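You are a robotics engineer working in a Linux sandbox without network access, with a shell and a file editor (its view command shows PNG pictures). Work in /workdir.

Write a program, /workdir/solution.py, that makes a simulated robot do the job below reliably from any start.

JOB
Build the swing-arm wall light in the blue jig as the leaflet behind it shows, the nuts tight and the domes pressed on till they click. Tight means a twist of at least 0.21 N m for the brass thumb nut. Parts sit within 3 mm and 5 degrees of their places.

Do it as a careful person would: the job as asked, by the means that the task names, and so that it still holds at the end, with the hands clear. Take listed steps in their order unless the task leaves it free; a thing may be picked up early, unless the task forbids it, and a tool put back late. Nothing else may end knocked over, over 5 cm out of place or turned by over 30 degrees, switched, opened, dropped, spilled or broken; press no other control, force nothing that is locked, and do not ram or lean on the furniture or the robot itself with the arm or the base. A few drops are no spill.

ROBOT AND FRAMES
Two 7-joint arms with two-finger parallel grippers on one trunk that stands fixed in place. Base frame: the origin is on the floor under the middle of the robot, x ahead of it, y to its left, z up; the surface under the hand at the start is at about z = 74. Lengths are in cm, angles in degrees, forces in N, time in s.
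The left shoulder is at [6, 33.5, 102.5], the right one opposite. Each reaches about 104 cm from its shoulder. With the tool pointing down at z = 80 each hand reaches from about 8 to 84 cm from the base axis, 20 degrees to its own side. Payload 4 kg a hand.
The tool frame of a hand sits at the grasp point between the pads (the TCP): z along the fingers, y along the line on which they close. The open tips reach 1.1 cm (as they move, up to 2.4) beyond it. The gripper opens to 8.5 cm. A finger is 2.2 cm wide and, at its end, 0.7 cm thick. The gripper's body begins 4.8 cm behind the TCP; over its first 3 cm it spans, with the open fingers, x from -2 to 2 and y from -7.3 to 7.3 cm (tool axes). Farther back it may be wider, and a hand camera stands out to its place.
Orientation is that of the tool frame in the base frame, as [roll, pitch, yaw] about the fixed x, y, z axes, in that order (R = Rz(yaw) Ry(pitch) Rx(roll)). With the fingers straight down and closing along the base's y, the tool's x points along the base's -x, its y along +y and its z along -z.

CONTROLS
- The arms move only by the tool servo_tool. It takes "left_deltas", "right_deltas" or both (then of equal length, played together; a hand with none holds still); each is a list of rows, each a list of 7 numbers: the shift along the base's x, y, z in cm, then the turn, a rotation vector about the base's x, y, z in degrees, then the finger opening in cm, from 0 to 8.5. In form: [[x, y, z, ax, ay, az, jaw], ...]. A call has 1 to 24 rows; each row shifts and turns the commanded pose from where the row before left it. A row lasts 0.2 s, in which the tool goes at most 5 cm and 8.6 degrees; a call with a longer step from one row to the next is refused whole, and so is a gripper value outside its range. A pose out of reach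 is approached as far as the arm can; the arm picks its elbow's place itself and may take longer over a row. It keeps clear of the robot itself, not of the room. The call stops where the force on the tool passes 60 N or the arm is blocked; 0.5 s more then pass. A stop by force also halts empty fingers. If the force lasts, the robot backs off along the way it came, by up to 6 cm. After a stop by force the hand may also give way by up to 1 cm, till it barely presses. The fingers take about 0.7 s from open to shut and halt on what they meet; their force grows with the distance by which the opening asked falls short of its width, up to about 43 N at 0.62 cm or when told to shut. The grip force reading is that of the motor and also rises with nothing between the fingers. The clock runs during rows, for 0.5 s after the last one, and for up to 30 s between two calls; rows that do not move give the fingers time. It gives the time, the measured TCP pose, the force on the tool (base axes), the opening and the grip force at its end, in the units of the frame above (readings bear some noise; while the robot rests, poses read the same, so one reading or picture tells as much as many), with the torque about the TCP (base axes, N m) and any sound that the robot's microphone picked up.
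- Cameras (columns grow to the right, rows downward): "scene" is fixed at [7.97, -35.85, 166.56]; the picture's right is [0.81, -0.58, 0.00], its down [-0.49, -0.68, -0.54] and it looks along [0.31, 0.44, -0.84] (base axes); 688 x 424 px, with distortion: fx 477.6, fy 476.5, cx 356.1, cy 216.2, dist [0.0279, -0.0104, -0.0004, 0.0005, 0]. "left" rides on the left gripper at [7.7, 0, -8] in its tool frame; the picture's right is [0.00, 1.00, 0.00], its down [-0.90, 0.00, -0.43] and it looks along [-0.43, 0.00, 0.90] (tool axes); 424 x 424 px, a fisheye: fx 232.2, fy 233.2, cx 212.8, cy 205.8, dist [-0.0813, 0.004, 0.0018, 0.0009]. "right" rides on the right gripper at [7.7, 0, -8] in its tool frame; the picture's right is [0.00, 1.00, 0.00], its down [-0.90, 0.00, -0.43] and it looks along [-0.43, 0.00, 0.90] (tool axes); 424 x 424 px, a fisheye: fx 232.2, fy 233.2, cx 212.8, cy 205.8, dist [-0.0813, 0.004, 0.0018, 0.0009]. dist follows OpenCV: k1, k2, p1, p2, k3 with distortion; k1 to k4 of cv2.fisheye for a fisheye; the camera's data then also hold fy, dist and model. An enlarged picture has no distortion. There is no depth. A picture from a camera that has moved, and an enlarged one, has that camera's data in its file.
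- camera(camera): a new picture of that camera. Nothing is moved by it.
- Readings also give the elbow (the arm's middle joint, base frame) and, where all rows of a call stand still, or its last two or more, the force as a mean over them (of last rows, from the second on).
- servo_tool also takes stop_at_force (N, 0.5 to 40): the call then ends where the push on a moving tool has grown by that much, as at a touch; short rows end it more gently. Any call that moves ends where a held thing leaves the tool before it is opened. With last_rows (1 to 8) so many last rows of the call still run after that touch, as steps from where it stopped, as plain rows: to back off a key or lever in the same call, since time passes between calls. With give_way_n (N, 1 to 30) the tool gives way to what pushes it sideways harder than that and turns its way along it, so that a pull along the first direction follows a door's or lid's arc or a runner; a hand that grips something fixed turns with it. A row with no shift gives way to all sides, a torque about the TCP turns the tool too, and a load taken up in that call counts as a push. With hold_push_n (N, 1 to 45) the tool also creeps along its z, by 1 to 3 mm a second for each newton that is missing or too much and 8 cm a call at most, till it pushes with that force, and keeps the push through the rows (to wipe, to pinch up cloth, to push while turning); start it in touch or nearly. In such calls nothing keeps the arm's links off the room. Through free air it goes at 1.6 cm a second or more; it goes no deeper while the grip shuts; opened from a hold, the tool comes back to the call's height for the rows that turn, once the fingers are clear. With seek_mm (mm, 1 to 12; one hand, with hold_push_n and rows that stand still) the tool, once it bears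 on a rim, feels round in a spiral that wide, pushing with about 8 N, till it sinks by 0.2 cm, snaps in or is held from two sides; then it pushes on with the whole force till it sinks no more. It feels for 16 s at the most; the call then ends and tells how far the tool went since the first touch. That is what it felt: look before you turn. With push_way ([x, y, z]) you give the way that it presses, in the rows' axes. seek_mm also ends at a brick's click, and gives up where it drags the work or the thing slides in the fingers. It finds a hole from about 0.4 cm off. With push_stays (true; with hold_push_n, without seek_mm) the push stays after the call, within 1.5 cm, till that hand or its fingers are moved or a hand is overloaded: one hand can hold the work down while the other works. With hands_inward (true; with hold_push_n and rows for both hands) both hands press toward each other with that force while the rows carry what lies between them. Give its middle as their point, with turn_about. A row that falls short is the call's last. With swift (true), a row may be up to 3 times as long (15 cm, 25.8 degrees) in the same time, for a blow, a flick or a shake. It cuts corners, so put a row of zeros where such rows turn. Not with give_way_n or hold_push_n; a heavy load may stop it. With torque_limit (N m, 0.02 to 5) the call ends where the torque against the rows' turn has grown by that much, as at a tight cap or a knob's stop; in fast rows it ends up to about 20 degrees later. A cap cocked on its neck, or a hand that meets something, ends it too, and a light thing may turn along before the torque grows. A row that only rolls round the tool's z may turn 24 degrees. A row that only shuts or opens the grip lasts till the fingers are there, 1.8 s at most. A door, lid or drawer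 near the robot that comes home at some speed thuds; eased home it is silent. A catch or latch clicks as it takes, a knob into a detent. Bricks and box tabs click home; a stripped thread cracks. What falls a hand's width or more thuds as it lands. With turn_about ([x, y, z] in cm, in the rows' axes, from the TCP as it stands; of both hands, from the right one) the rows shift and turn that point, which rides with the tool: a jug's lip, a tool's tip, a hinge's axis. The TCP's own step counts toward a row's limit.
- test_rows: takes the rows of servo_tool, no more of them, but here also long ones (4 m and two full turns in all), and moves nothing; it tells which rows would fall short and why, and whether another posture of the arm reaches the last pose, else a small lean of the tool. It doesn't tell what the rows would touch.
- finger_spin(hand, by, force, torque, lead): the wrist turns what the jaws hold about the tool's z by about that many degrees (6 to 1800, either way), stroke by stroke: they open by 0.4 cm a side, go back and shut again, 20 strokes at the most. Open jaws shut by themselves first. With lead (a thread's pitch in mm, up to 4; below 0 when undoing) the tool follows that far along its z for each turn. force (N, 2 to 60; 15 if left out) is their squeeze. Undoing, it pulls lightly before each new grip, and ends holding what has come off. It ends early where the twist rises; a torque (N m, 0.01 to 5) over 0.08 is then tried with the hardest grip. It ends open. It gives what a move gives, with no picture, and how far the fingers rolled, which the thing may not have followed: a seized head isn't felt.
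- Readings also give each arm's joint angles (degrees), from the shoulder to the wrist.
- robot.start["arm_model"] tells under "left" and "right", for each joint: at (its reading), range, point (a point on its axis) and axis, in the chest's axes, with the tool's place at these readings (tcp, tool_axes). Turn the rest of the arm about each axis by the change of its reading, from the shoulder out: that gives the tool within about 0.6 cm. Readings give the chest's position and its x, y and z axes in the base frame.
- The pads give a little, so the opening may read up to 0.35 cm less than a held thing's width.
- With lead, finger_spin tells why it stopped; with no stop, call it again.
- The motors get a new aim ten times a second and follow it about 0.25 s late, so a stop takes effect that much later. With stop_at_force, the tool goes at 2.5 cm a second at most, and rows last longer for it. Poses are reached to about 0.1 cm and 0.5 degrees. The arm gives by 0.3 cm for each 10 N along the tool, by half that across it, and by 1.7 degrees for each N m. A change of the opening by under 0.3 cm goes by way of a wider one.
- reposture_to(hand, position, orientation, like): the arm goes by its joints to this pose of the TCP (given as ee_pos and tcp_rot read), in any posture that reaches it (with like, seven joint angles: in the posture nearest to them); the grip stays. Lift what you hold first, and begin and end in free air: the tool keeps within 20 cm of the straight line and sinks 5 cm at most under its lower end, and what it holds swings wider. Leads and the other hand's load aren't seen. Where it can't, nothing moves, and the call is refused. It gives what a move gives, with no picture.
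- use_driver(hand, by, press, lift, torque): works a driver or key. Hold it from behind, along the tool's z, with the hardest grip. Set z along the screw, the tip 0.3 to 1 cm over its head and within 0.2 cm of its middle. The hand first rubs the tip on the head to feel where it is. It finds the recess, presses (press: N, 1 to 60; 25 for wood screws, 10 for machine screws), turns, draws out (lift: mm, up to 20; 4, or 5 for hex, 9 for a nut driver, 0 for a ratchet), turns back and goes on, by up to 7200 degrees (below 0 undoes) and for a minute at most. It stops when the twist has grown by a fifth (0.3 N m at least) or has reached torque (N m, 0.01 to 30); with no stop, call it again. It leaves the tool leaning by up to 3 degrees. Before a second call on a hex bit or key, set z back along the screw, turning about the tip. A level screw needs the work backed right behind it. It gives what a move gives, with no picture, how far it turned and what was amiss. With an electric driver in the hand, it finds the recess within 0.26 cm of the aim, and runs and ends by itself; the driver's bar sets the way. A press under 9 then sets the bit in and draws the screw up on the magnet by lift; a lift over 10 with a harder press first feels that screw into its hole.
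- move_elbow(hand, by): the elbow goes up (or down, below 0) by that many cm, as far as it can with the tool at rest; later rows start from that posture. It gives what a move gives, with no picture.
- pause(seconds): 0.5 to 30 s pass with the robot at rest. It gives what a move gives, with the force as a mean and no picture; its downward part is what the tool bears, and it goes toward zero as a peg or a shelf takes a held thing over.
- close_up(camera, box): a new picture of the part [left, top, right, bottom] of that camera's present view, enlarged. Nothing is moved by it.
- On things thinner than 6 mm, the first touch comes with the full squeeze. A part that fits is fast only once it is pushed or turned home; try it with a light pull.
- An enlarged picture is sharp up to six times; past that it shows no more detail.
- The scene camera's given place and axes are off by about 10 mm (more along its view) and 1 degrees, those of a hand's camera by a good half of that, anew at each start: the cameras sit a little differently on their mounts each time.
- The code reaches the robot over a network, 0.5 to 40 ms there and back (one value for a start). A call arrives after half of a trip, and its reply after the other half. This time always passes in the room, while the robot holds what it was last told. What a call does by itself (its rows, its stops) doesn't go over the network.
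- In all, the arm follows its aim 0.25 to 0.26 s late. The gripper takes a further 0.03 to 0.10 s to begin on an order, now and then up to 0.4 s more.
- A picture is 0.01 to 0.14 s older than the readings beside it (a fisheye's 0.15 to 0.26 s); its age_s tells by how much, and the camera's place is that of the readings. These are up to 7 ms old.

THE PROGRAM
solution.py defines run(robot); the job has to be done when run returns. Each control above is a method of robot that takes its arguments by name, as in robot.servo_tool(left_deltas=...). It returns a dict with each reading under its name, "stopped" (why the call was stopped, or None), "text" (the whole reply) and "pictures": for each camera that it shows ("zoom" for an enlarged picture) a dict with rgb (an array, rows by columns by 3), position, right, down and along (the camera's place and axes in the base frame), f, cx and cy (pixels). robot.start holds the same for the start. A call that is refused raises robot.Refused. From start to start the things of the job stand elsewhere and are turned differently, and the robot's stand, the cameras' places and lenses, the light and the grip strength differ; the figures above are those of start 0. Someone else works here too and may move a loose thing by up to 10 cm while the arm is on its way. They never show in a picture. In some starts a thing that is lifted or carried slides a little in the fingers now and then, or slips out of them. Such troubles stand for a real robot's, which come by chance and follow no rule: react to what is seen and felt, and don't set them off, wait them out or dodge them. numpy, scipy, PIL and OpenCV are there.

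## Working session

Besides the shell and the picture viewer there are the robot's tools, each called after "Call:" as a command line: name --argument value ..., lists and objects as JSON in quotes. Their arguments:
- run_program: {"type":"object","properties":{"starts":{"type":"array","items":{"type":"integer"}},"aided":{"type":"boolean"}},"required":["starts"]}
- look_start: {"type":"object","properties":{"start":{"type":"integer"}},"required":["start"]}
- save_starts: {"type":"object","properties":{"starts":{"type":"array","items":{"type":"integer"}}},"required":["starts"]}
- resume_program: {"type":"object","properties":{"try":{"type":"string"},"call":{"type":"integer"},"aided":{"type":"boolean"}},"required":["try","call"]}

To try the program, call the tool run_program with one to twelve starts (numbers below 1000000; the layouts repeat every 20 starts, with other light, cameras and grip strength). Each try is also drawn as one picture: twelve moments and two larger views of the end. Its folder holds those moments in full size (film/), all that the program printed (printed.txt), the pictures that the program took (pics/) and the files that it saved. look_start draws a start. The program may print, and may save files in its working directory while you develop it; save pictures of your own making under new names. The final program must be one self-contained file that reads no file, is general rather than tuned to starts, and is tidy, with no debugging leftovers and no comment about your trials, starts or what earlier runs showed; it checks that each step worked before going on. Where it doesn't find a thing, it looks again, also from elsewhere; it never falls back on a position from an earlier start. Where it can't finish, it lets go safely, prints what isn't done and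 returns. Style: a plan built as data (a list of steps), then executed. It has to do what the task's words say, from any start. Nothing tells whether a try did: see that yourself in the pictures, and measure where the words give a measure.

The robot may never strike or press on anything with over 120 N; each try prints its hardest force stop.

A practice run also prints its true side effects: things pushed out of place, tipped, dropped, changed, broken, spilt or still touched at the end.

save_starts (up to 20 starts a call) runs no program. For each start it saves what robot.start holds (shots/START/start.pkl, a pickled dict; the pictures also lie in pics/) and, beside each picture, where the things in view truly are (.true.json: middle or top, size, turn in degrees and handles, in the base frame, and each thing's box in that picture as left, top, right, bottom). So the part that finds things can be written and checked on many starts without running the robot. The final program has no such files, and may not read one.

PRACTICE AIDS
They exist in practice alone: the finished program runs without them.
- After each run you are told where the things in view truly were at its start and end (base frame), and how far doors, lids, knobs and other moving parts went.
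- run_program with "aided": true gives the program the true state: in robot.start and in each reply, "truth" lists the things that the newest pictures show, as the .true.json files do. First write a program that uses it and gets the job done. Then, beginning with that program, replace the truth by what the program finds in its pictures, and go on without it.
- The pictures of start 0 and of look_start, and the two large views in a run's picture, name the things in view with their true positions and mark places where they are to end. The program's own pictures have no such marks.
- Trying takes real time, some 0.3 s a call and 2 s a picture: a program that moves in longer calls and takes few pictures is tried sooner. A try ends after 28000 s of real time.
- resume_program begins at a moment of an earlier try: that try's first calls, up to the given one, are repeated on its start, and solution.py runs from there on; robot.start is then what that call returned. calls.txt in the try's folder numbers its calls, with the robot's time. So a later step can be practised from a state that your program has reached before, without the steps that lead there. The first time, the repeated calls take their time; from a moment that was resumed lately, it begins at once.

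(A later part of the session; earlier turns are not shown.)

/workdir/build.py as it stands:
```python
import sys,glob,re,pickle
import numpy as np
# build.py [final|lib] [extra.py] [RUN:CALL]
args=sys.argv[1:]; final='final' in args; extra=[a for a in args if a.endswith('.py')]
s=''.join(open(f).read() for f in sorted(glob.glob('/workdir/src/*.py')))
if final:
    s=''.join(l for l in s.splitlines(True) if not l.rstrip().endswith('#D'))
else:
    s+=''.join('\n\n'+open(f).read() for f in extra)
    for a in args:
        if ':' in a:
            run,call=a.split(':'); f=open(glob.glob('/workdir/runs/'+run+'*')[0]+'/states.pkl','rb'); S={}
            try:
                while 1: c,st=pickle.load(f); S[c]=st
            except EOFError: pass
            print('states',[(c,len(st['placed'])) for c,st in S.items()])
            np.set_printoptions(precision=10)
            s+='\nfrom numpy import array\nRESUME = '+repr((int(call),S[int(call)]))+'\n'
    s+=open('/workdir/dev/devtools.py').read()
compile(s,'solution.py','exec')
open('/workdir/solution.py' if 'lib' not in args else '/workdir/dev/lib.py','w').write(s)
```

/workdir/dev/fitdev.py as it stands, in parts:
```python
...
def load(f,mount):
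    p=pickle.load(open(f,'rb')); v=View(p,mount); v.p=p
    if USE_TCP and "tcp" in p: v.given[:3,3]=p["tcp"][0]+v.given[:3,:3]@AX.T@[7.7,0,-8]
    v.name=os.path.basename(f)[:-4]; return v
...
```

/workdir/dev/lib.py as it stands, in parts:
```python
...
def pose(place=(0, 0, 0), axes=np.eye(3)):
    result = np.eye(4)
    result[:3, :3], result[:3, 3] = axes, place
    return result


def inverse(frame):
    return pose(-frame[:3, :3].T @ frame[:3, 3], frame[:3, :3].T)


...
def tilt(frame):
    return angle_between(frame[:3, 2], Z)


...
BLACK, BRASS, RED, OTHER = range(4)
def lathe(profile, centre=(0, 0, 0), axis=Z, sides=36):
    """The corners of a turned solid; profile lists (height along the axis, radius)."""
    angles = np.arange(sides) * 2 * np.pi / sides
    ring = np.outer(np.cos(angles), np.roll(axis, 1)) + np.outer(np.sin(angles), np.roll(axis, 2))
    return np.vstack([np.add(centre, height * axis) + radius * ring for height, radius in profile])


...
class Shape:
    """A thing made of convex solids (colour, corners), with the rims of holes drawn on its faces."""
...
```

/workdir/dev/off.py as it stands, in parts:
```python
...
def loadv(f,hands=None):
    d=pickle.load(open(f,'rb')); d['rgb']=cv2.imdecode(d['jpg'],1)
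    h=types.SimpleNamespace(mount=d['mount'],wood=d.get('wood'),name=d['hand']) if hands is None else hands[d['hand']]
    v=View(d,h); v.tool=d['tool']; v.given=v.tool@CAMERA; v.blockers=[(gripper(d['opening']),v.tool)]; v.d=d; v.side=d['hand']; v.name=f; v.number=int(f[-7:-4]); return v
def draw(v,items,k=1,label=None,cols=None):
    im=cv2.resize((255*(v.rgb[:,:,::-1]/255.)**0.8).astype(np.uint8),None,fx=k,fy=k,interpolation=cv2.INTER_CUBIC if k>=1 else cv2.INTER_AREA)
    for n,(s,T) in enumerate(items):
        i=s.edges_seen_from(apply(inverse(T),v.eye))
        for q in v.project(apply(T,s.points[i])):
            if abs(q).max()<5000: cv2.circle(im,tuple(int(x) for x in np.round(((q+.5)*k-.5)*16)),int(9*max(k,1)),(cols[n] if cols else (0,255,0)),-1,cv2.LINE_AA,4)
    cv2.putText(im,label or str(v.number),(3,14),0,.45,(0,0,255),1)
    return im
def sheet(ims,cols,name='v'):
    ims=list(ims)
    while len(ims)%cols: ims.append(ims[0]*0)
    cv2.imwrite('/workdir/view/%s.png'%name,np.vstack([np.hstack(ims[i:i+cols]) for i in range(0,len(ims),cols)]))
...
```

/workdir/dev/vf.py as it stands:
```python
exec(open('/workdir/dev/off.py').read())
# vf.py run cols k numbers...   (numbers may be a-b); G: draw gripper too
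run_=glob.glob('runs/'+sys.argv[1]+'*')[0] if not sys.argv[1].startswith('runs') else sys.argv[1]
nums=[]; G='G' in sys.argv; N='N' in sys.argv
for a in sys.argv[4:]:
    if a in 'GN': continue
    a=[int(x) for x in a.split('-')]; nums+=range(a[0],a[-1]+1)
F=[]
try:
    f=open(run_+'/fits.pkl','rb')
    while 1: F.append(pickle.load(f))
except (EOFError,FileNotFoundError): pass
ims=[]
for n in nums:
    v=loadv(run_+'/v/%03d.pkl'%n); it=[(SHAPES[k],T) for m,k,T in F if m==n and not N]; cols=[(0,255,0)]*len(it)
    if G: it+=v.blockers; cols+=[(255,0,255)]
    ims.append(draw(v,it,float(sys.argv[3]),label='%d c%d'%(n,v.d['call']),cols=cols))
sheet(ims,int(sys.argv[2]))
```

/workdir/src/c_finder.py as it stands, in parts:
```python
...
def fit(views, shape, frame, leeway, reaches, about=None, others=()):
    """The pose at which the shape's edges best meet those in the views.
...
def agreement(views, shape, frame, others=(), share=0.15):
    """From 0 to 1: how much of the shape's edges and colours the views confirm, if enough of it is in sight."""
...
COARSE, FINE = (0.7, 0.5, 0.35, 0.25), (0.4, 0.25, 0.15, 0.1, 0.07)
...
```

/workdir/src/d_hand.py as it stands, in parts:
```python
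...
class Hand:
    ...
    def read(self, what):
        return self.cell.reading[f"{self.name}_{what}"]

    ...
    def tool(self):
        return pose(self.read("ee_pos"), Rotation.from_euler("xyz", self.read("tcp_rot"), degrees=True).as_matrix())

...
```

View /workdir/start0/pics/000_scene.png

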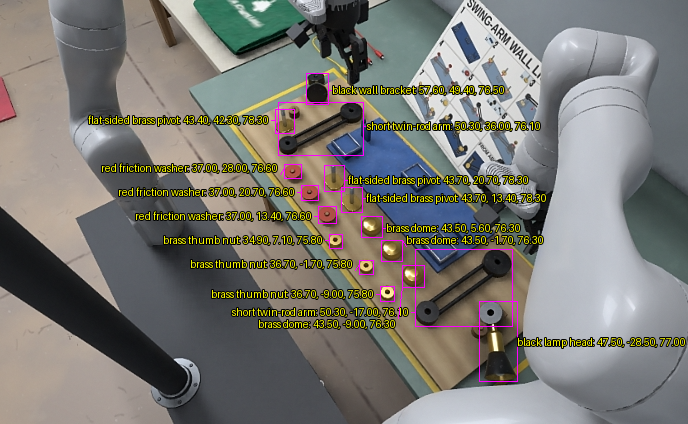

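```bash
cd /workdir; head -48 runs/014_start0*/printed.txt | cut -c1-250; ls runs/014_start0; tail -5 runs/014_start0/calls.txt | cut -c1-300
```

```text
[293 382s] start [51.52 -7.75 86.46] err [ 0.04  0.04 -0.34] [-0.21  0.21  0.3 ] F [-0.7, 0.0, 0.1] T [0.05, 0.05, 0.0] jaw 2.810 42.600 J7 21.500 stopped in row 7 (right hand): the force on the tool changed by as much as was asked; the commanded pos
[296 386s] back [51.53 -7.91 86.82] err [ 0.02  0.09 -0.36] [-0.21  0.08  0.07] F [0.2, 0.7, 0.5] T [-0.04, 0.03, 0.03] jaw 3.620 0.000 J7 118.500 
[298 388s] grip [51.44 -7.85 86.78] err [ 0.11  0.03 -0.45] [-0.41  0.17 -0.03] F [1.5, 2.2, 0.0] T [0.04, -0.05, 0.04] jaw 2.800 11.600 J7 118.400 
[299 393s] rolled [51.49 -7.77 86.65] err [ 0.06 -0.05 -0.32] [-0.14 -0.02  0.27] F [-0.6, -0.2, -0.5] T [0.03, 0.0, 0.03] jaw 2.800 11.000 J7 -110.500 
[301 399s] back [51.56 -7.87 86.71] err [-0.01  0.05 -0.38] [-0.4  -0.03 -0.03] F [0.1, -1.1, -0.8] T [0.01, 0.0, 0.04] jaw 3.620 0.100 J7 113.000 
[303 400s] grip [51.5  -7.78 86.59] err [ 0.05 -0.04 -0.39] [-0.3  -0.02  0.07] F [-0.1, 0.0, 0.1] T [-0.06, -0.01, 0.01] jaw 2.810 11.300 J7 112.700 
[304 406s] rolled [51.55 -7.93 86.56] err [ 0.    0.11 -0.36] [-0.2  -0.1   0.07] F [-0.6, 1.3, -1.4] T [0.09, 0.08, 0.01] jaw 2.810 11.400 J7 -112.400 
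[306 412s] back [51.54 -7.97 86.54] err [ 0.01  0.15 -0.34] [-0.12  0.29 -0.23] F [0.0, 0.3, -0.6] T [-0.04, 0.03, -0.02] jaw 3.650 0.100 J7 115.600 
[308 414s] grip [51.49 -7.87 86.47] err [ 0.06  0.05 -0.4 ] [-0.02  0.3   0.07] F [0.4, 2.0, 0.6] T [0.02, -0.03, 0.03] jaw 2.750 8.300 J7 115.300 
[309 419s] rolled [51.5  -7.78 86.42] err [ 0.05 -0.04 -0.35] [-0.06 -0.08  0.07] F [-0.1, 1.1, -0.5] T [0.02, 0.02, 0.0] jaw 2.750 7.200 J7 -112.600 
[311 425s] back [51.61 -7.87 86.47] err [-0.06  0.05 -0.4 ] [-0.2  -0.02  0.07] F [-0.7, 0.2, 0.8] T [-0.03, 0.03, -0.01] jaw 3.610 0.000 J7 114.900 
[313 426s] grip [51.5  -7.77 86.32] err [ 0.05 -0.05 -0.38] [ 0.01 -0.1   0.17] F [-0.2, 0.0, 0.4] T [-0.02, -0.01, 0.0] jaw 2.800 8.800 J7 114.600 
[314 431s] rolled [51.49 -7.8  86.26] err [ 0.06 -0.02 -0.32] [-0.3   0.09  0.47] F [-0.1, 0.0, -0.1] T [-0.04, 0.0, 0.01] jaw 2.800 8.300 J7 -110.400 
[316 437s] back [51.49 -7.85 86.36] err [ 0.06  0.03 -0.42] [-0.09 -0.11  0.07] F [0.3, -0.2, 0.3] T [0.03, 0.0, 0.02] jaw 3.610 0.100 J7 112.400 
[318 438s] grip [51.55 -7.83 86.18] err [ 0.    0.01 -0.37] [ 0.01 -0.1   0.17] F [0.1, 1.4, 1.0] T [0.02, 0.01, 0.02] jaw 2.820 8.500 J7 112.300 
[319 443s] rolled [51.49 -7.8  86.14] err [ 0.06 -0.02 -0.33] [-0.22  0.04  0.37] F [0.7, 0.9, 0.2] T [-0.02, -0.03, 0.02] jaw 2.780 8.400 J7 -112.600 
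[321 450s] back [51.52 -7.87 86.18] err [ 0.03  0.05 -0.37] [ 0.11 -0.09 -0.03] F [0.4, 0.3, 0.2] T [0.0, -0.01, 0.01] jaw 3.600 0.100 J7 114.600 
[323 452s] grip [51.51 -7.81 86.1 ] err [ 0.04 -0.01 -0.42] [ 0.    0.   -0.03] F [0.4, 0.9, 1.3] T [0.06, -0.02, 0.03] jaw 2.760 9.000 J7 114.500 
[324 457s] rolled [51.46 -7.81 86.06] err [ 0.09 -0.01 -0.38] [-0.17 -0.24  0.07] F [0.1, 0.2, 0.1] T [0.01, -0.03, -0.02] jaw 2.760 8.900 J7 -114.800 
[326 463s] back [51.5  -7.83 86.18] err [ 0.05  0.01 -0.5 ] [-0.21  0.18  0.07] F [0.0, 0.9, -0.6] T [-0.04, 0.01, -0.01] jaw 3.630 0.100 J7 111.300 
[328 464s] grip [51.5  -7.86 86.01] err [ 0.05  0.04 -0.46] [-0.21  0.08  0.07] F [-0.2, 2.0, 0.9] T [0.02, 0.04, 0.0] jaw 2.800 12.100 J7 111.300 
[329 470s] rolled [51.49 -7.84 85.89] err [ 0.06  0.02 -0.34] [-0.34 -0.13  0.17] F [1.1, 0.5, -1.0] T [0.04, 0.03, -0.06] jaw 2.800 11.500 J7 -110.100 
[331 476s] back [51.55 -7.88 85.95] err [ 0.    0.06 -0.4 ] [-0.3  -0.02  0.17] F [0.1, 1.0, 0.0] T [0.0, 0.02, -0.03] jaw 3.640 0.000 J7 114.900 
[333 478s] grip [51.55 -7.79 85.84] err [ 0.   -0.03 -0.42] [-0.31  0.08  0.27] F [0.6, 0.8, -0.7] T [0.02, -0.04, 0.01] jaw 2.800 11.900 J7 114.800 
[334 479s]    short: right [ 0.1  -0.02 -0.27] [-0.01 -0.34 74.17] [1.2, 50.4, -51.5, 85.5, 41.5, 64.6, 99.5] stopped in row 3 (right hand): the torque grew by the amount asked; the commanded pose is now the measured one
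[334 479s] rolled [51.45 -7.8  85.69] err [0. 0. 0.] [0. 0. 0.] F [0.2, 0.0, 0.0] T [0.04, -0.02, -0.13] jaw 2.780 11.700 J7 99.500 stopped in row 3 (right hand): the torque grew by the amount asked; the commanded pose is now the measured one
[340 495s] spin [51.51 -7.8  85.54] err [0. 0. 0.] [0. 0. 0.] F [0.4, 0.5, 0.8] T [-0.04, -0.03, -0.04] jaw 4.180 0.000 J7 51.800 fingers rolled: 1.0 | strokes: 2 | stopped: the twist at the wrist rose to the torque asked for
[342 498s]    short: right [ 0.01 -0.01  0.  ] [ 0.09 -0.01 -3.5 ] [29.6, 39.4, 1.4, 86.7, -1.3, 54.1, 51.3] stopped in row 3 (right hand): the torque grew by the amount asked; the commanded pose is now the measured one
[342 498s] check [51.5  -7.79 85.54] err [0. 0. 0.] [0. 0. 0.] F [0.3, 1.3, 1.1] T [0.02, 0.01, -0.03] jaw 2.750 42.200 J7 51.300 stopped in row 3 (right hand): the torque grew by the amount asked; the commanded pose is now the measured one
[343 499s]    short: right [ 0.   -0.01  0.  ] [-0.11  0.03 -3.3 ] [29.7, 39.4, 1.6, 86.7, -1.5, 54.1, 50.7] stopped in row 3 (right hand): the torque grew by the amount asked; the commanded pose is now the measured one
[343 499s] check [51.5  -7.78 85.54] err [0. 0. 0.] [0. 0. 0.] F [0.5, 0.3, 0.7] T [-0.06, 0.03, 0.08] jaw 2.750 42.600 J7 50.700 stopped in row 3 (right hand): the torque grew by the amount asked; the commanded pose is now the measured one
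[344 500s]    short: right [-0.02 -0.01  0.  ] [-0.01  0.01 -3.6 ] [29.7, 39.4, 1.6, 86.7, -1.5, 54.1, 50.3] stopped in row 3 (right hand): the torque grew by the amount asked; the commanded pose is now the measured one
[344 500s] check [51.52 -7.77 85.54] err [0. 0. 0.] [0. 0. 0.] F [0.3, 0.0, 0.8] T [-0.01, 0.01, -0.08] jaw 2.750 42.600 J7 50.300 stopped in row 3 (right hand): the torque grew by the amount asked; the commanded pose is now the measured one
[351 504s]    placed Step(kind='nut', pockets=('right',), height=7.870000000000001) [-0.01  0.04  0.09] [-0.13  0.09 -0.01] 0.859
[354 507s]    free dome [43.51 -9.04 76.61] 0.288
[354 507s]    track dome [43.47 -9.11 76.38] 0.000 3.631 0.673
[357 510s]    free dome [43.54 -9.03 76.6 ] 0.234
[357 510s]    track dome [43.47 -9.13 76.38] 0.000 3.334 0.587
[358 510s]    settled 0 [ 0.04  0.02 -0.02] [-0.17 -0.11 -0.07]
[360 515s]    gripped dome 4.510 42.500 [ 0.02 -0.05  0.11] [-0.17 -0.11 -0.07] [0.2, -0.6, 0.1]
[364 519s]    held dome moved [ 0.18  0.03 -0.23] [ 0.05 -0.09  0.01] 0.730
[364 519s]    pivot right [0. 0. 0.] 0
[365 520s]    settled 0 [0.04 0.02 0.07] [0.04 0.03 0.1 ]
[366 523s]    short: right [-0.04 -0.07 -0.71] [ 0.  -0.1  0.1] [36.6, 39.8, 13.1, 87.7, -10.6, 53.7, 9.8] heard: snap | stopped in row 11 (right hand): the force on the tool changed by as much as was asked; the commanded pose now lies on the row's l
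[366 523s]    lowered dome left 0.528 [-0.04 -0.07] [0.0, -0.7, 0.6]
[366 523s] dome on [51.44 -7.81 85.09] err [0. 0. 0.] [0. 0. 0.] F [0.0, -0.7, 0.6] T [0.0, 0.0, 0.02] jaw 4.510 43.100 J7 9.800 heard: snap | stopped in row 11 (right hand): the force on the tool changed by as much as was asked; the commanded pose n
[375 530s]    short: right [ 0.06  0.09 -0.68] [-0.05  0.09 -0.  ] [36.5, 38.0, 13.0, 86.3, -9.8, 56.8, 9.2] stopped in row 7 (right hand): the force on the tool changed by as much as was asked; the commanded pose now lies on the row's line, as far a
[375 530s] touch [51.49 -7.91 87.3 ] err [0. 0. 0.] [0. 0. 0.] F [-0.5, 1.8, 0.1] T [-0.01, 0.03, -0.01] jaw 0.000 34.600 J7 9.200 stopped in row 7 (right hand): the force on the tool changed by as much as was asked; the commanded pose now lies on th
calls.pkl
calls.txt
film
film.png
fits.pkl
pics
printed.txt
solution.py
states.pkl
v
380 536.7 s servo_tool
381 538.0 s servo_tool
382 539.4 s servo_tool
383 540.7 s servo_tool
384 541.6 s servo_tool
```

```bash
cd /workdir; cat runs/013_start0*/printed.txt | cut -c1-200 | head -120
```

```text
[145 194s] STEP Step(kind='lamp', pockets=('right',), height=4.12) right [ 47.49 -28.51  77.08] 6.328 6.600 (np.float64(-40.0), array([-6.43, -7.66,  0.  ]))
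[149 202s]    free lamp [ 47.5  -28.46  77.08] 27.221
[149 202s]    track lamp [ 47.5  -28.46  77.08] 27.221 -126.339 0.827
[152 204s]    free lamp [ 47.49 -28.47  77.06] 27.121
[152 204s]    track lamp [ 47.49 -28.47  77.06] 27.121 -126.354 0.893
[155 206s]    settled 2 [-0.05  0.03  0.08] [ 0.24  0.1  -0.19]
[157 211s]    gripped lamp 4.560 42.100 [ 0.06  0.11 -0.04] [-0.19  0.21 -0.15] [0.2, -0.2, -0.5]
[161 217s]    held lamp moved [-0.12  0.02  0.09] [-0.03  0.29  0.01] 0.758
[161 217s]    pivot right [ 0.11 -0.07  0.  ] 0.864
[163 219s]    settled 1 [-0.04  0.04  0.03] [ 0.02 -0.16 -0.08]
[164 225s]    short: right [-0.02  0.2  -0.08] [ 0.29 -0.09  0.  ] [25.8, 43.3, -15.0, 92.5, 28.3, 46.7, 84.0] stopped in row 24 (right hand): the force on the tool changed by as much as was asked; th
[164 225s]    lowered lamp left 0.025 [-0.02  0.03] [-0.3, 0.3, 1.0]
[168 228s]    placed Step(kind='lamp', pockets=('right',), height=4.12) [ 0.02 -0.02  0.13] [-0.06  0.46 -0.38] 0.917
[168 228s] STEP Step(kind='washer', pockets=('right',), height=5.220000000000001) right [36.98 13.39 76.64] 4.827 6.000 (np.float64(-120.00000000000001), array([ 0., -0.,  0.]))
[171 232s]    free washer [37.01 13.38 76.68] 0.039
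[171 232s]    track washer [37.   13.37 76.64] 0.000 -1.791 0.920
[174 234s]    free washer [37.01 13.38 76.64] 0.181
[174 234s]    track washer [37.01 13.38 76.64] 0.000 -2.335 0.970
[176 236s]    settled 1 [-0.06 -0.04  0.05] [ 0.22 -0.02  0.06]
[178 240s]    gripped washer 3.910 42.600 [-0.06 -0.01 -0.11] [ 0.31 -0.08  0.06] [0.4, -0.1, -0.1]
[182 245s]    held washer moved [ 0.01  0.02 -0.06] [-0.28 -0.08 -0.02] 0.787
[182 245s]    pivot right [-0.03 -0.03  0.  ] 0.683
[184 247s]    settled 1 [-0.03  0.03 -0.05] [ 0.08 -0.41 -0.06]
[185 251s]    short: right [-0.04 -0.04 -0.49] [ 0.1  -0.08 -0.1 ] [26.7, 42.4, -3.4, 87.4, 2.8, 50.9, 29.1] stopped in row 19 (right hand): the force on the tool changed by as much as was asked; the 
[185 251s]    lowered washer left 0.203 [-0.11  0.02] [-0.6, -0.3, 0.4]
[189 254s]    placed Step(kind='washer', pockets=('right',), height=5.220000000000001) [0.05 0.04 0.18] [-0.1  -0.04 -0.01] 0.753
[189 254s] STEP Step(kind='washer', pockets=('left',), height=5.220000000000001) left [36.98 28.   76.64] 2.930 6.000 (np.float64(165.0), array([ 0., -0.,  0.]))
[193 262s]    free washer [36.94 28.   76.66] 0.012
[193 262s]    track washer [36.93 28.   76.64] 0.000 -0.392 0.978
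[196 264s]    free washer [36.96 28.   76.72] 0.110
[196 264s]    track washer [36.93 28.01 76.64] 0.000 -0.417 0.927
[199 267s]    settled 2 [-0.03 -0.06  0.02] [ 0.08  0.29 -0.12]
[201 271s]    gripped washer 3.980 42.900 [ 0.01  0.08 -0.12] [ 0.15  0.17 -0.12] [0.0, 0.1, -0.5]
[205 275s]    held washer moved [-0.03 -0.01 -0.08] [-0.83  1.81 -0.04] 0.841
[205 275s]    pivot left [ 0.02  0.05 -0.  ] 0.399
[207 277s]    settled 1 [-0.02  0.01  0.07] [-0.02 -0.19  0.41]
[208 281s]    short: left [ 0.13  0.22 -0.33] [ 0.05 -0.38  0.62] [21.1, 37.6, 19.8, 99.7, -15.1, 47.2, 20.8] stopped in row 19 (left hand): the force on the tool changed by as much as was asked; the 
[208 281s]    lowered washer left 0.252 [0.01 0.09] [-3.5, -0.7, 2.1]
[212 285s]    placed Step(kind='washer', pockets=('left',), height=5.220000000000001) [ 0.   -0.15  0.12] [ 0.01  0.13 -0.01] 0.964
[212 285s] STEP Step(kind='washer', pockets=('middle',), height=5.220000000000001) left [36.99 20.7  76.64] 4.880 6.000 (np.float64(165.0), array([ 0., -0.,  0.]))
[215 288s]    free washer [36.96 20.71 76.69] 0.014
[215 288s]    track washer [36.94 20.71 76.64] 0.000 -1.005 0.975
[218 290s]    free washer [36.97 20.71 76.72] 0.179
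[218 290s]    track washer [36.93 20.72 76.64] 0.000 -1.163 0.920
[219 290s]    settled 0 [-0.01  0.06  0.11] [-0.2   0.37 -0.06]
[221 295s]    gripped washer 3.980 42.000 [-0.12 -0.   -0.08] [-0.2   0.37 -0.06] [-0.3, 0.4, 0.0]
[225 300s]    held washer moved [-0.04 -0.03  0.03] [-0.65  0.5   0.01] 0.827
[225 300s]    pivot middle [-0.09 -0.05  0.  ] 0.825
[227 301s]    settled 1 [-0.01  0.01  0.01] [-0.37 -0.01 -0.3 ]
[228 303s]    short: left [-0.1  -0.02 -3.79] [-0.38  0.35 -0.51] [34.0, 47.6, 19.3, 70.4, -14.3, 64.7, 0.2] stopped in row 6 (left hand): the force on the tool changed by as much as was asked; the co
[228 303s]    lowered washer left 3.608 [-0.03  0.05] [-0.9, 0.3, 1.4]
[232 306s]    placed Step(kind='washer', pockets=('middle',), height=5.220000000000001) [-0.01  0.05  0.1 ] [-0.01  0.04  0.01] 0.969
[232 306s] STEP Step(kind='bracket', pockets=('left',), height=6.32) left [57.59 49.4  76.48] 6.031 6.600 (np.float64(-149.99999999999997), array([ 0., -0.,  0.]))
[235 310s]    free bracket [57.57 49.47 76.53] 17.517
[235 310s]    track bracket [57.57 49.47 76.53] 17.517 -120.662 0.870
[238 312s]    free bracket [57.57 49.48 76.52] 17.388
[238 312s]    track bracket [57.57 49.48 76.52] 17.388 -120.733 0.856
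[240 314s]    settled 1 [-0.01  0.07  0.03] [ 0.15 -0.   -0.07]
[242 318s]    gripped bracket 4.520 42.500 [-0.22  0.11 -0.11] [ 0.15 -0.   -0.07] [-0.3, 0.1, -0.1]
[246 325s]    held bracket moved [ 0.08 -0.01 -0.02] [0.4  0.68 1.99] 0.768
[246 325s]    pivot left [ 0.01 -0.1   0.  ] 0.486
[247 326s]    settled 0 [-0.03  0.02 -0.16] [0.13 0.01 0.23]
[248 330s]    short: left [-0.02  0.01 -0.49] [ 0.19 -0.08  0.33] [24.5, 37.0, 26.6, 101.2, -22.6, 47.4, -17.9] stopped in row 18 (left hand): the force on the tool changed by as much as was asked; th
[248 330s]    lowered bracket left 0.078 [-0.02  0.01] [-2.4, -2.2, 0.4]
[252 333s]    placed Step(kind='bracket', pockets=('left',), height=6.32) [ 0.01 -0.01  0.05] [-0.07  0.2  -0.43] 0.802
[252 333s] STEP Step(kind='arm', pockets=('right', 'middle'), height=6.32) right [ 50.3  -17.    76.14] 4.000 5.600 (np.float64(180.0), array([ 0., -0.,  0.]))
[256 339s]    free arm [ 50.32 -16.98  76.18] 0.140
[256 339s]    track arm [ 50.33 -16.98  76.14] 0.000 -0.097 0.941
[259 342s]    free arm [ 50.32 -16.98  76.13] 0.166
[259 342s]    track arm [ 50.31 -16.98  76.14] 0.000 -0.006 0.943
[262 345s]    settled 2 [ 0.04 -0.08 -0.01] [-0.    0.1  -0.21]
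[264 349s]    gripped arm 3.600 42.400 [ 0.01 -0.02 -0.14] [-0.    0.    0.29] [-0.1, 0.3, -0.4]
[268 354s]    held arm moved [ 0.   -0.02 -0.07] [-0.44 -0.51  0.26] 0.877
[268 354s]    pivot right [ 0.03  0.03 -0.  ] 0.104
[268 354s]    pivot middle [0. 0. 0.] 0
[270 356s]    settled 1 [ 0.02 -0.01  0.05] [-0.11  0.21  0.24]
[271 360s]    lowered arm left 0.095 [ 0.07 -0.11] [1.0, -0.9, 2.4]
[275 364s]    placed Step(kind='arm', pockets=('right', 'middle'), height=6.32) [-0.04  0.06 -0.02] [ 0.    0.01 -0.44] 0.921
[275 364s] STEP Step(kind='nut', pockets=('right',), height=7.870000000000001) right [36.69 -8.99 75.93] 3.050 4.800 (np.float64(-135.0), array([ 0., -0.,  0.]))
[278 366s]    free nut [36.71 -9.03 75.93] 0.035
[278 366s]    track nut [36.71 -9.03 75.93] 0.000 0.829 0.894
[281 369s]    free nut [36.71 -9.03 75.89] 0.070
[281 369s]    track nut [36.72 -9.02 75.93] 0.000 0.618 0.886
[284 371s]    settled 2 [0.07 0.   0.04] [-0.28 -0.   -0.18]
[286 375s]    gripped nut 2.790 42.400 [ 0.07 -0.08  0.03] [ 0.14  0.28 -0.18] [-0.6, -0.3, 0.3]
[290 379s]    held nut moved [-0.04  0.03 -0.04] [ 0.32  0.04 -0.06] 0.875
[290 379s]    pivot right [-0.02 -0.04  0.  ] 0.883
[292 381s]    settled 1 [ 0.06 -0.04 -0.06] [ 0.17  0.09 -0.15]
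[293 383s]    short: right [ 0.08  0.1  -1.17] [-0.19  0.29  0.09] [33.9, 38.7, 7.7, 86.9, -5.2, 54.5, 20.3] stopped in row 7 (right hand): the force on the tool changed by as much as was asked; the c
[293 383s]    lowered nut left 0.996 [-0.   -0.04] [-0.2, -0.8, 0.5]
[294 446s] spin [-0.21  0.28  2.89] 4.160 [-0.3, 0.5, -0.6] fingers rolled: 940.0 | strokes: 6
[297 518s] spin [0.01 0.25 2.71] 4.160 [-0.2, 1.1, 0.5] fingers rolled: 900.0 | strokes: 6
[300 559s] spin [-0.08  0.17  2.62] 4.160 [-0.7, 0.0, 0.0] fingers rolled: 321.0 | strokes: 4 | stopped: the twist at the wrist rose to the torque asked for
[303 571s] spin [-0.07  0.22  2.63] 4.160 [-0.1, -0.4, 0.0] fingers rolled: 1.0 | strokes: 2 | stopped: the twist at the wrist rose to the torque asked for
stop here
real time 1025 s, cpu 5 s, 531 views
```

```bash
cd /workdir; python3 build.py lib; ls runs/014_start0/v; python3 dev/vf.py 014_start0 3 1.2 504-509 N; cat shots/0/pics/000_scene.true.json | python3 -c "
import json,sys
for t in json.load(sys.stdin)['things']: print(t)" | grep -i -E "dome|nut" | head -4
```

```text
501.pkl
502.pkl
503.pkl
504.pkl
505.pkl
506.pkl
507.pkl
508.pkl
{'name': 'brass thumb nut', 'centre': [34.9, 7.1, 75.8], 'size': [2.8, 2.8, 1.3], 'yaw': 77.0, 'tilt': 0, 'foot_top_z': [75.2, 76.5], 'box': [329, 234, 342, 248]}
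{'name': 'brass dome', 'centre': [43.5, 5.6, 76.3], 'size': [4.6, 4.6, 2.2], 'yaw': -90.0, 'tilt': 0, 'foot_top_z': [75.2, 77.4], 'box': [361, 216, 382, 237]}
{'name': 'brass thumb nut', 'centre': [36.7, -1.7, 75.8], 'size': [2.8, 2.8, 1.3], 'yaw': -90.0, 'tilt': 0, 'foot_top_z': [75.2, 76.5], 'box': [359, 260, 373, 274]}
{'name': 'brass dome', 'centre': [43.5, -1.7, 76.3], 'size': [4.6, 4.6, 2.2], 'yaw': -90.0, 'tilt': 0, 'foot_top_z': [75.2, 77.4], 'box': [381, 240, 402, 261]}Traceback (most recent call last):
  File "/workdir/dev/vf.py", line 15, in <module>
    v=loadv(run_+'/v/%03d.pkl'%n); it=[(SHAPES[k],T) for m,k,T in F if m==n and not N]; cols=[(0,255,0)]*len(it)
  File "<string>", line 4, in loadv
FileNotFoundError: [Errno 2] No such file or directory: 'runs/014_start0/v/509.pkl'
```

View /workdir/view/v.png

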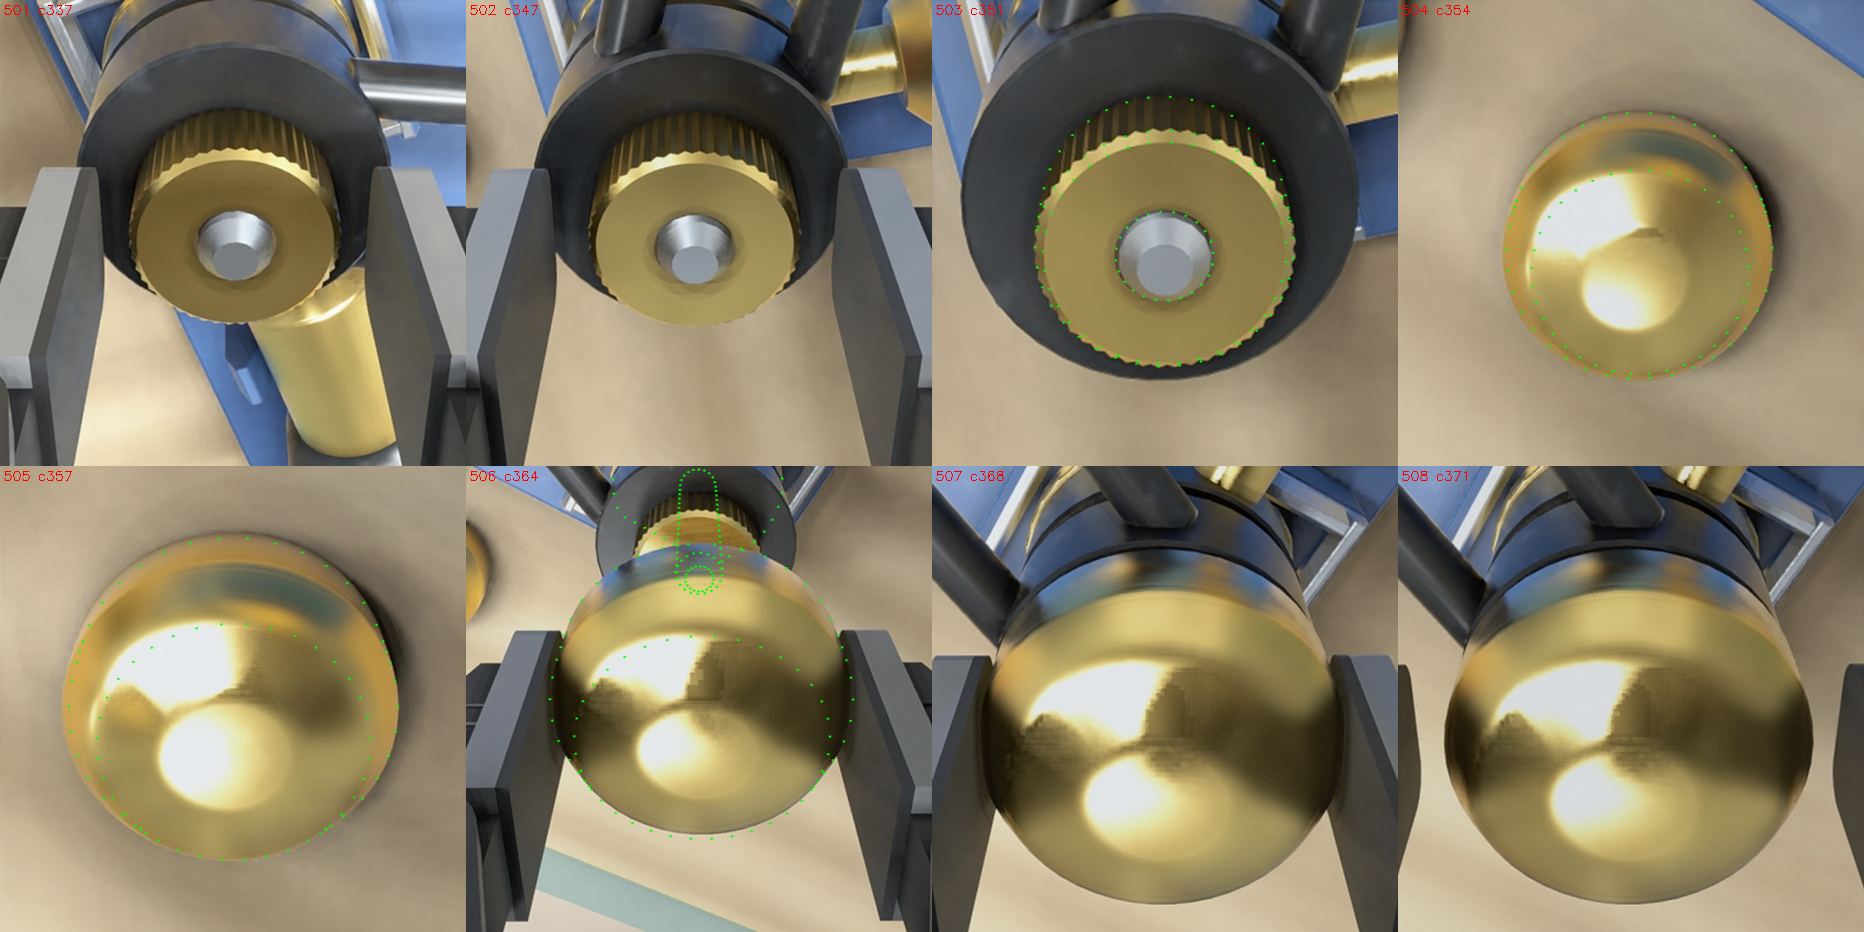

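```bash
cd /workdir; cat > dev/d1.py <<'E'
exec(open('/workdir/dev/off.py').read())
V={n:loadv('runs/014_start0/v/%d.pkl'%n) for n in range(504,509)}
F=[];f=open('runs/014_start0/fits.pkl','rb')
try:
    while 1: F.append(pickle.load(f))
except EOFError: pass
F={n:T for n,k,T in F if k=='dome'}
profs={'a':[(0,2.3),(1.05,2.3),(1.55,2.07),(1.9,1.65),(2.2,.87)],'b':[(0,2.3),(1.2,2.3),(1.65,2.05),(1.95,1.6),(2.2,.87)],'c':[(0,2.3),(0.9,2.3),(1.45,2.05),(1.85,1.6),(2.2,.87)],'d':[(0,2.32),(1.1,2.32),(1.5,2.1),(1.9,1.7),(2.2,.87)]}
ims=[]
for k,p in profs.items():
    s=Shape([(BRASS,lathe(p))])
    T=fit([V[504],V[505]],s,F[505],(.6,.6,.4,1,1,6),(0.6,*FINE))
    T2=fit([V[504],V[505]],s,pose((*T[:2,3],V[504].d['jig'][2,3])),(.6,.6,.005,.02,.02,6),FINE)
    hold=inverse(V[506].tool)@F[506]
    T3=fit([V[506]],s,F[506],(.5,.5,.4,2,2,5),(0.5,*FINE))
    h3=inverse(V[506].tool)@T3
    T4=fit([V[507],V[508]],s,V[507].tool@h3,(.5,.5,.4,2,2,5),(0.5,*FINE))
    print(k,T[:3,3],T2[:3,3],[round(agreement([V[n]],s,T2),2) for n in(504,505)],'held',h3[:3,3],agreement([V[506]],s,T3),'seated',T4[:3,3]-[0,0,V[504].d['jig'][2,3]],tilt(T4),agreement([V[508]],s,T4))
    if k=='b': ims=[draw(V[n],[(s,t)],1.1) for n,t in((504,T2),(505,T2),(506,T3),(508,T4))]
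sheet(ims,4)
E
python3 dev/d1.py
```

```text
a [43.5  -9.06 75.39] [43.47 -9.09 75.28] [np.float64(0.99), np.float64(0.99)] held [0.08 0.03 2.22] 0.9497924390403846 seated [51.54 -7.78  7.61] 0.7524344251628919 0.9863003567100722
b [43.48 -9.07 75.22] [43.5  -9.05 75.28] [np.float64(0.97), np.float64(0.99)] held [0.04 0.03 2.34] 0.9755793736854126 seated [51.51 -7.81  7.49] 1.2420697188201086 0.9865407663985819
c [43.5  -9.06 75.54] [43.44 -9.16 75.28] [np.float64(0.73), np.float64(0.7)] held [0.14 0.03 2.06] 0.9047274803325683 seated [51.57 -7.76  7.76] 0.9711540084146937 0.9635854439199942
d [43.45 -9.09 75.23] [43.47 -9.07 75.28] [np.float64(0.99), np.float64(1.0)] held [0.03 0.03 2.28] 0.9274719905061702 seated [51.48 -7.82  7.54] 0.5913736879253192 0.9830489317911419
```

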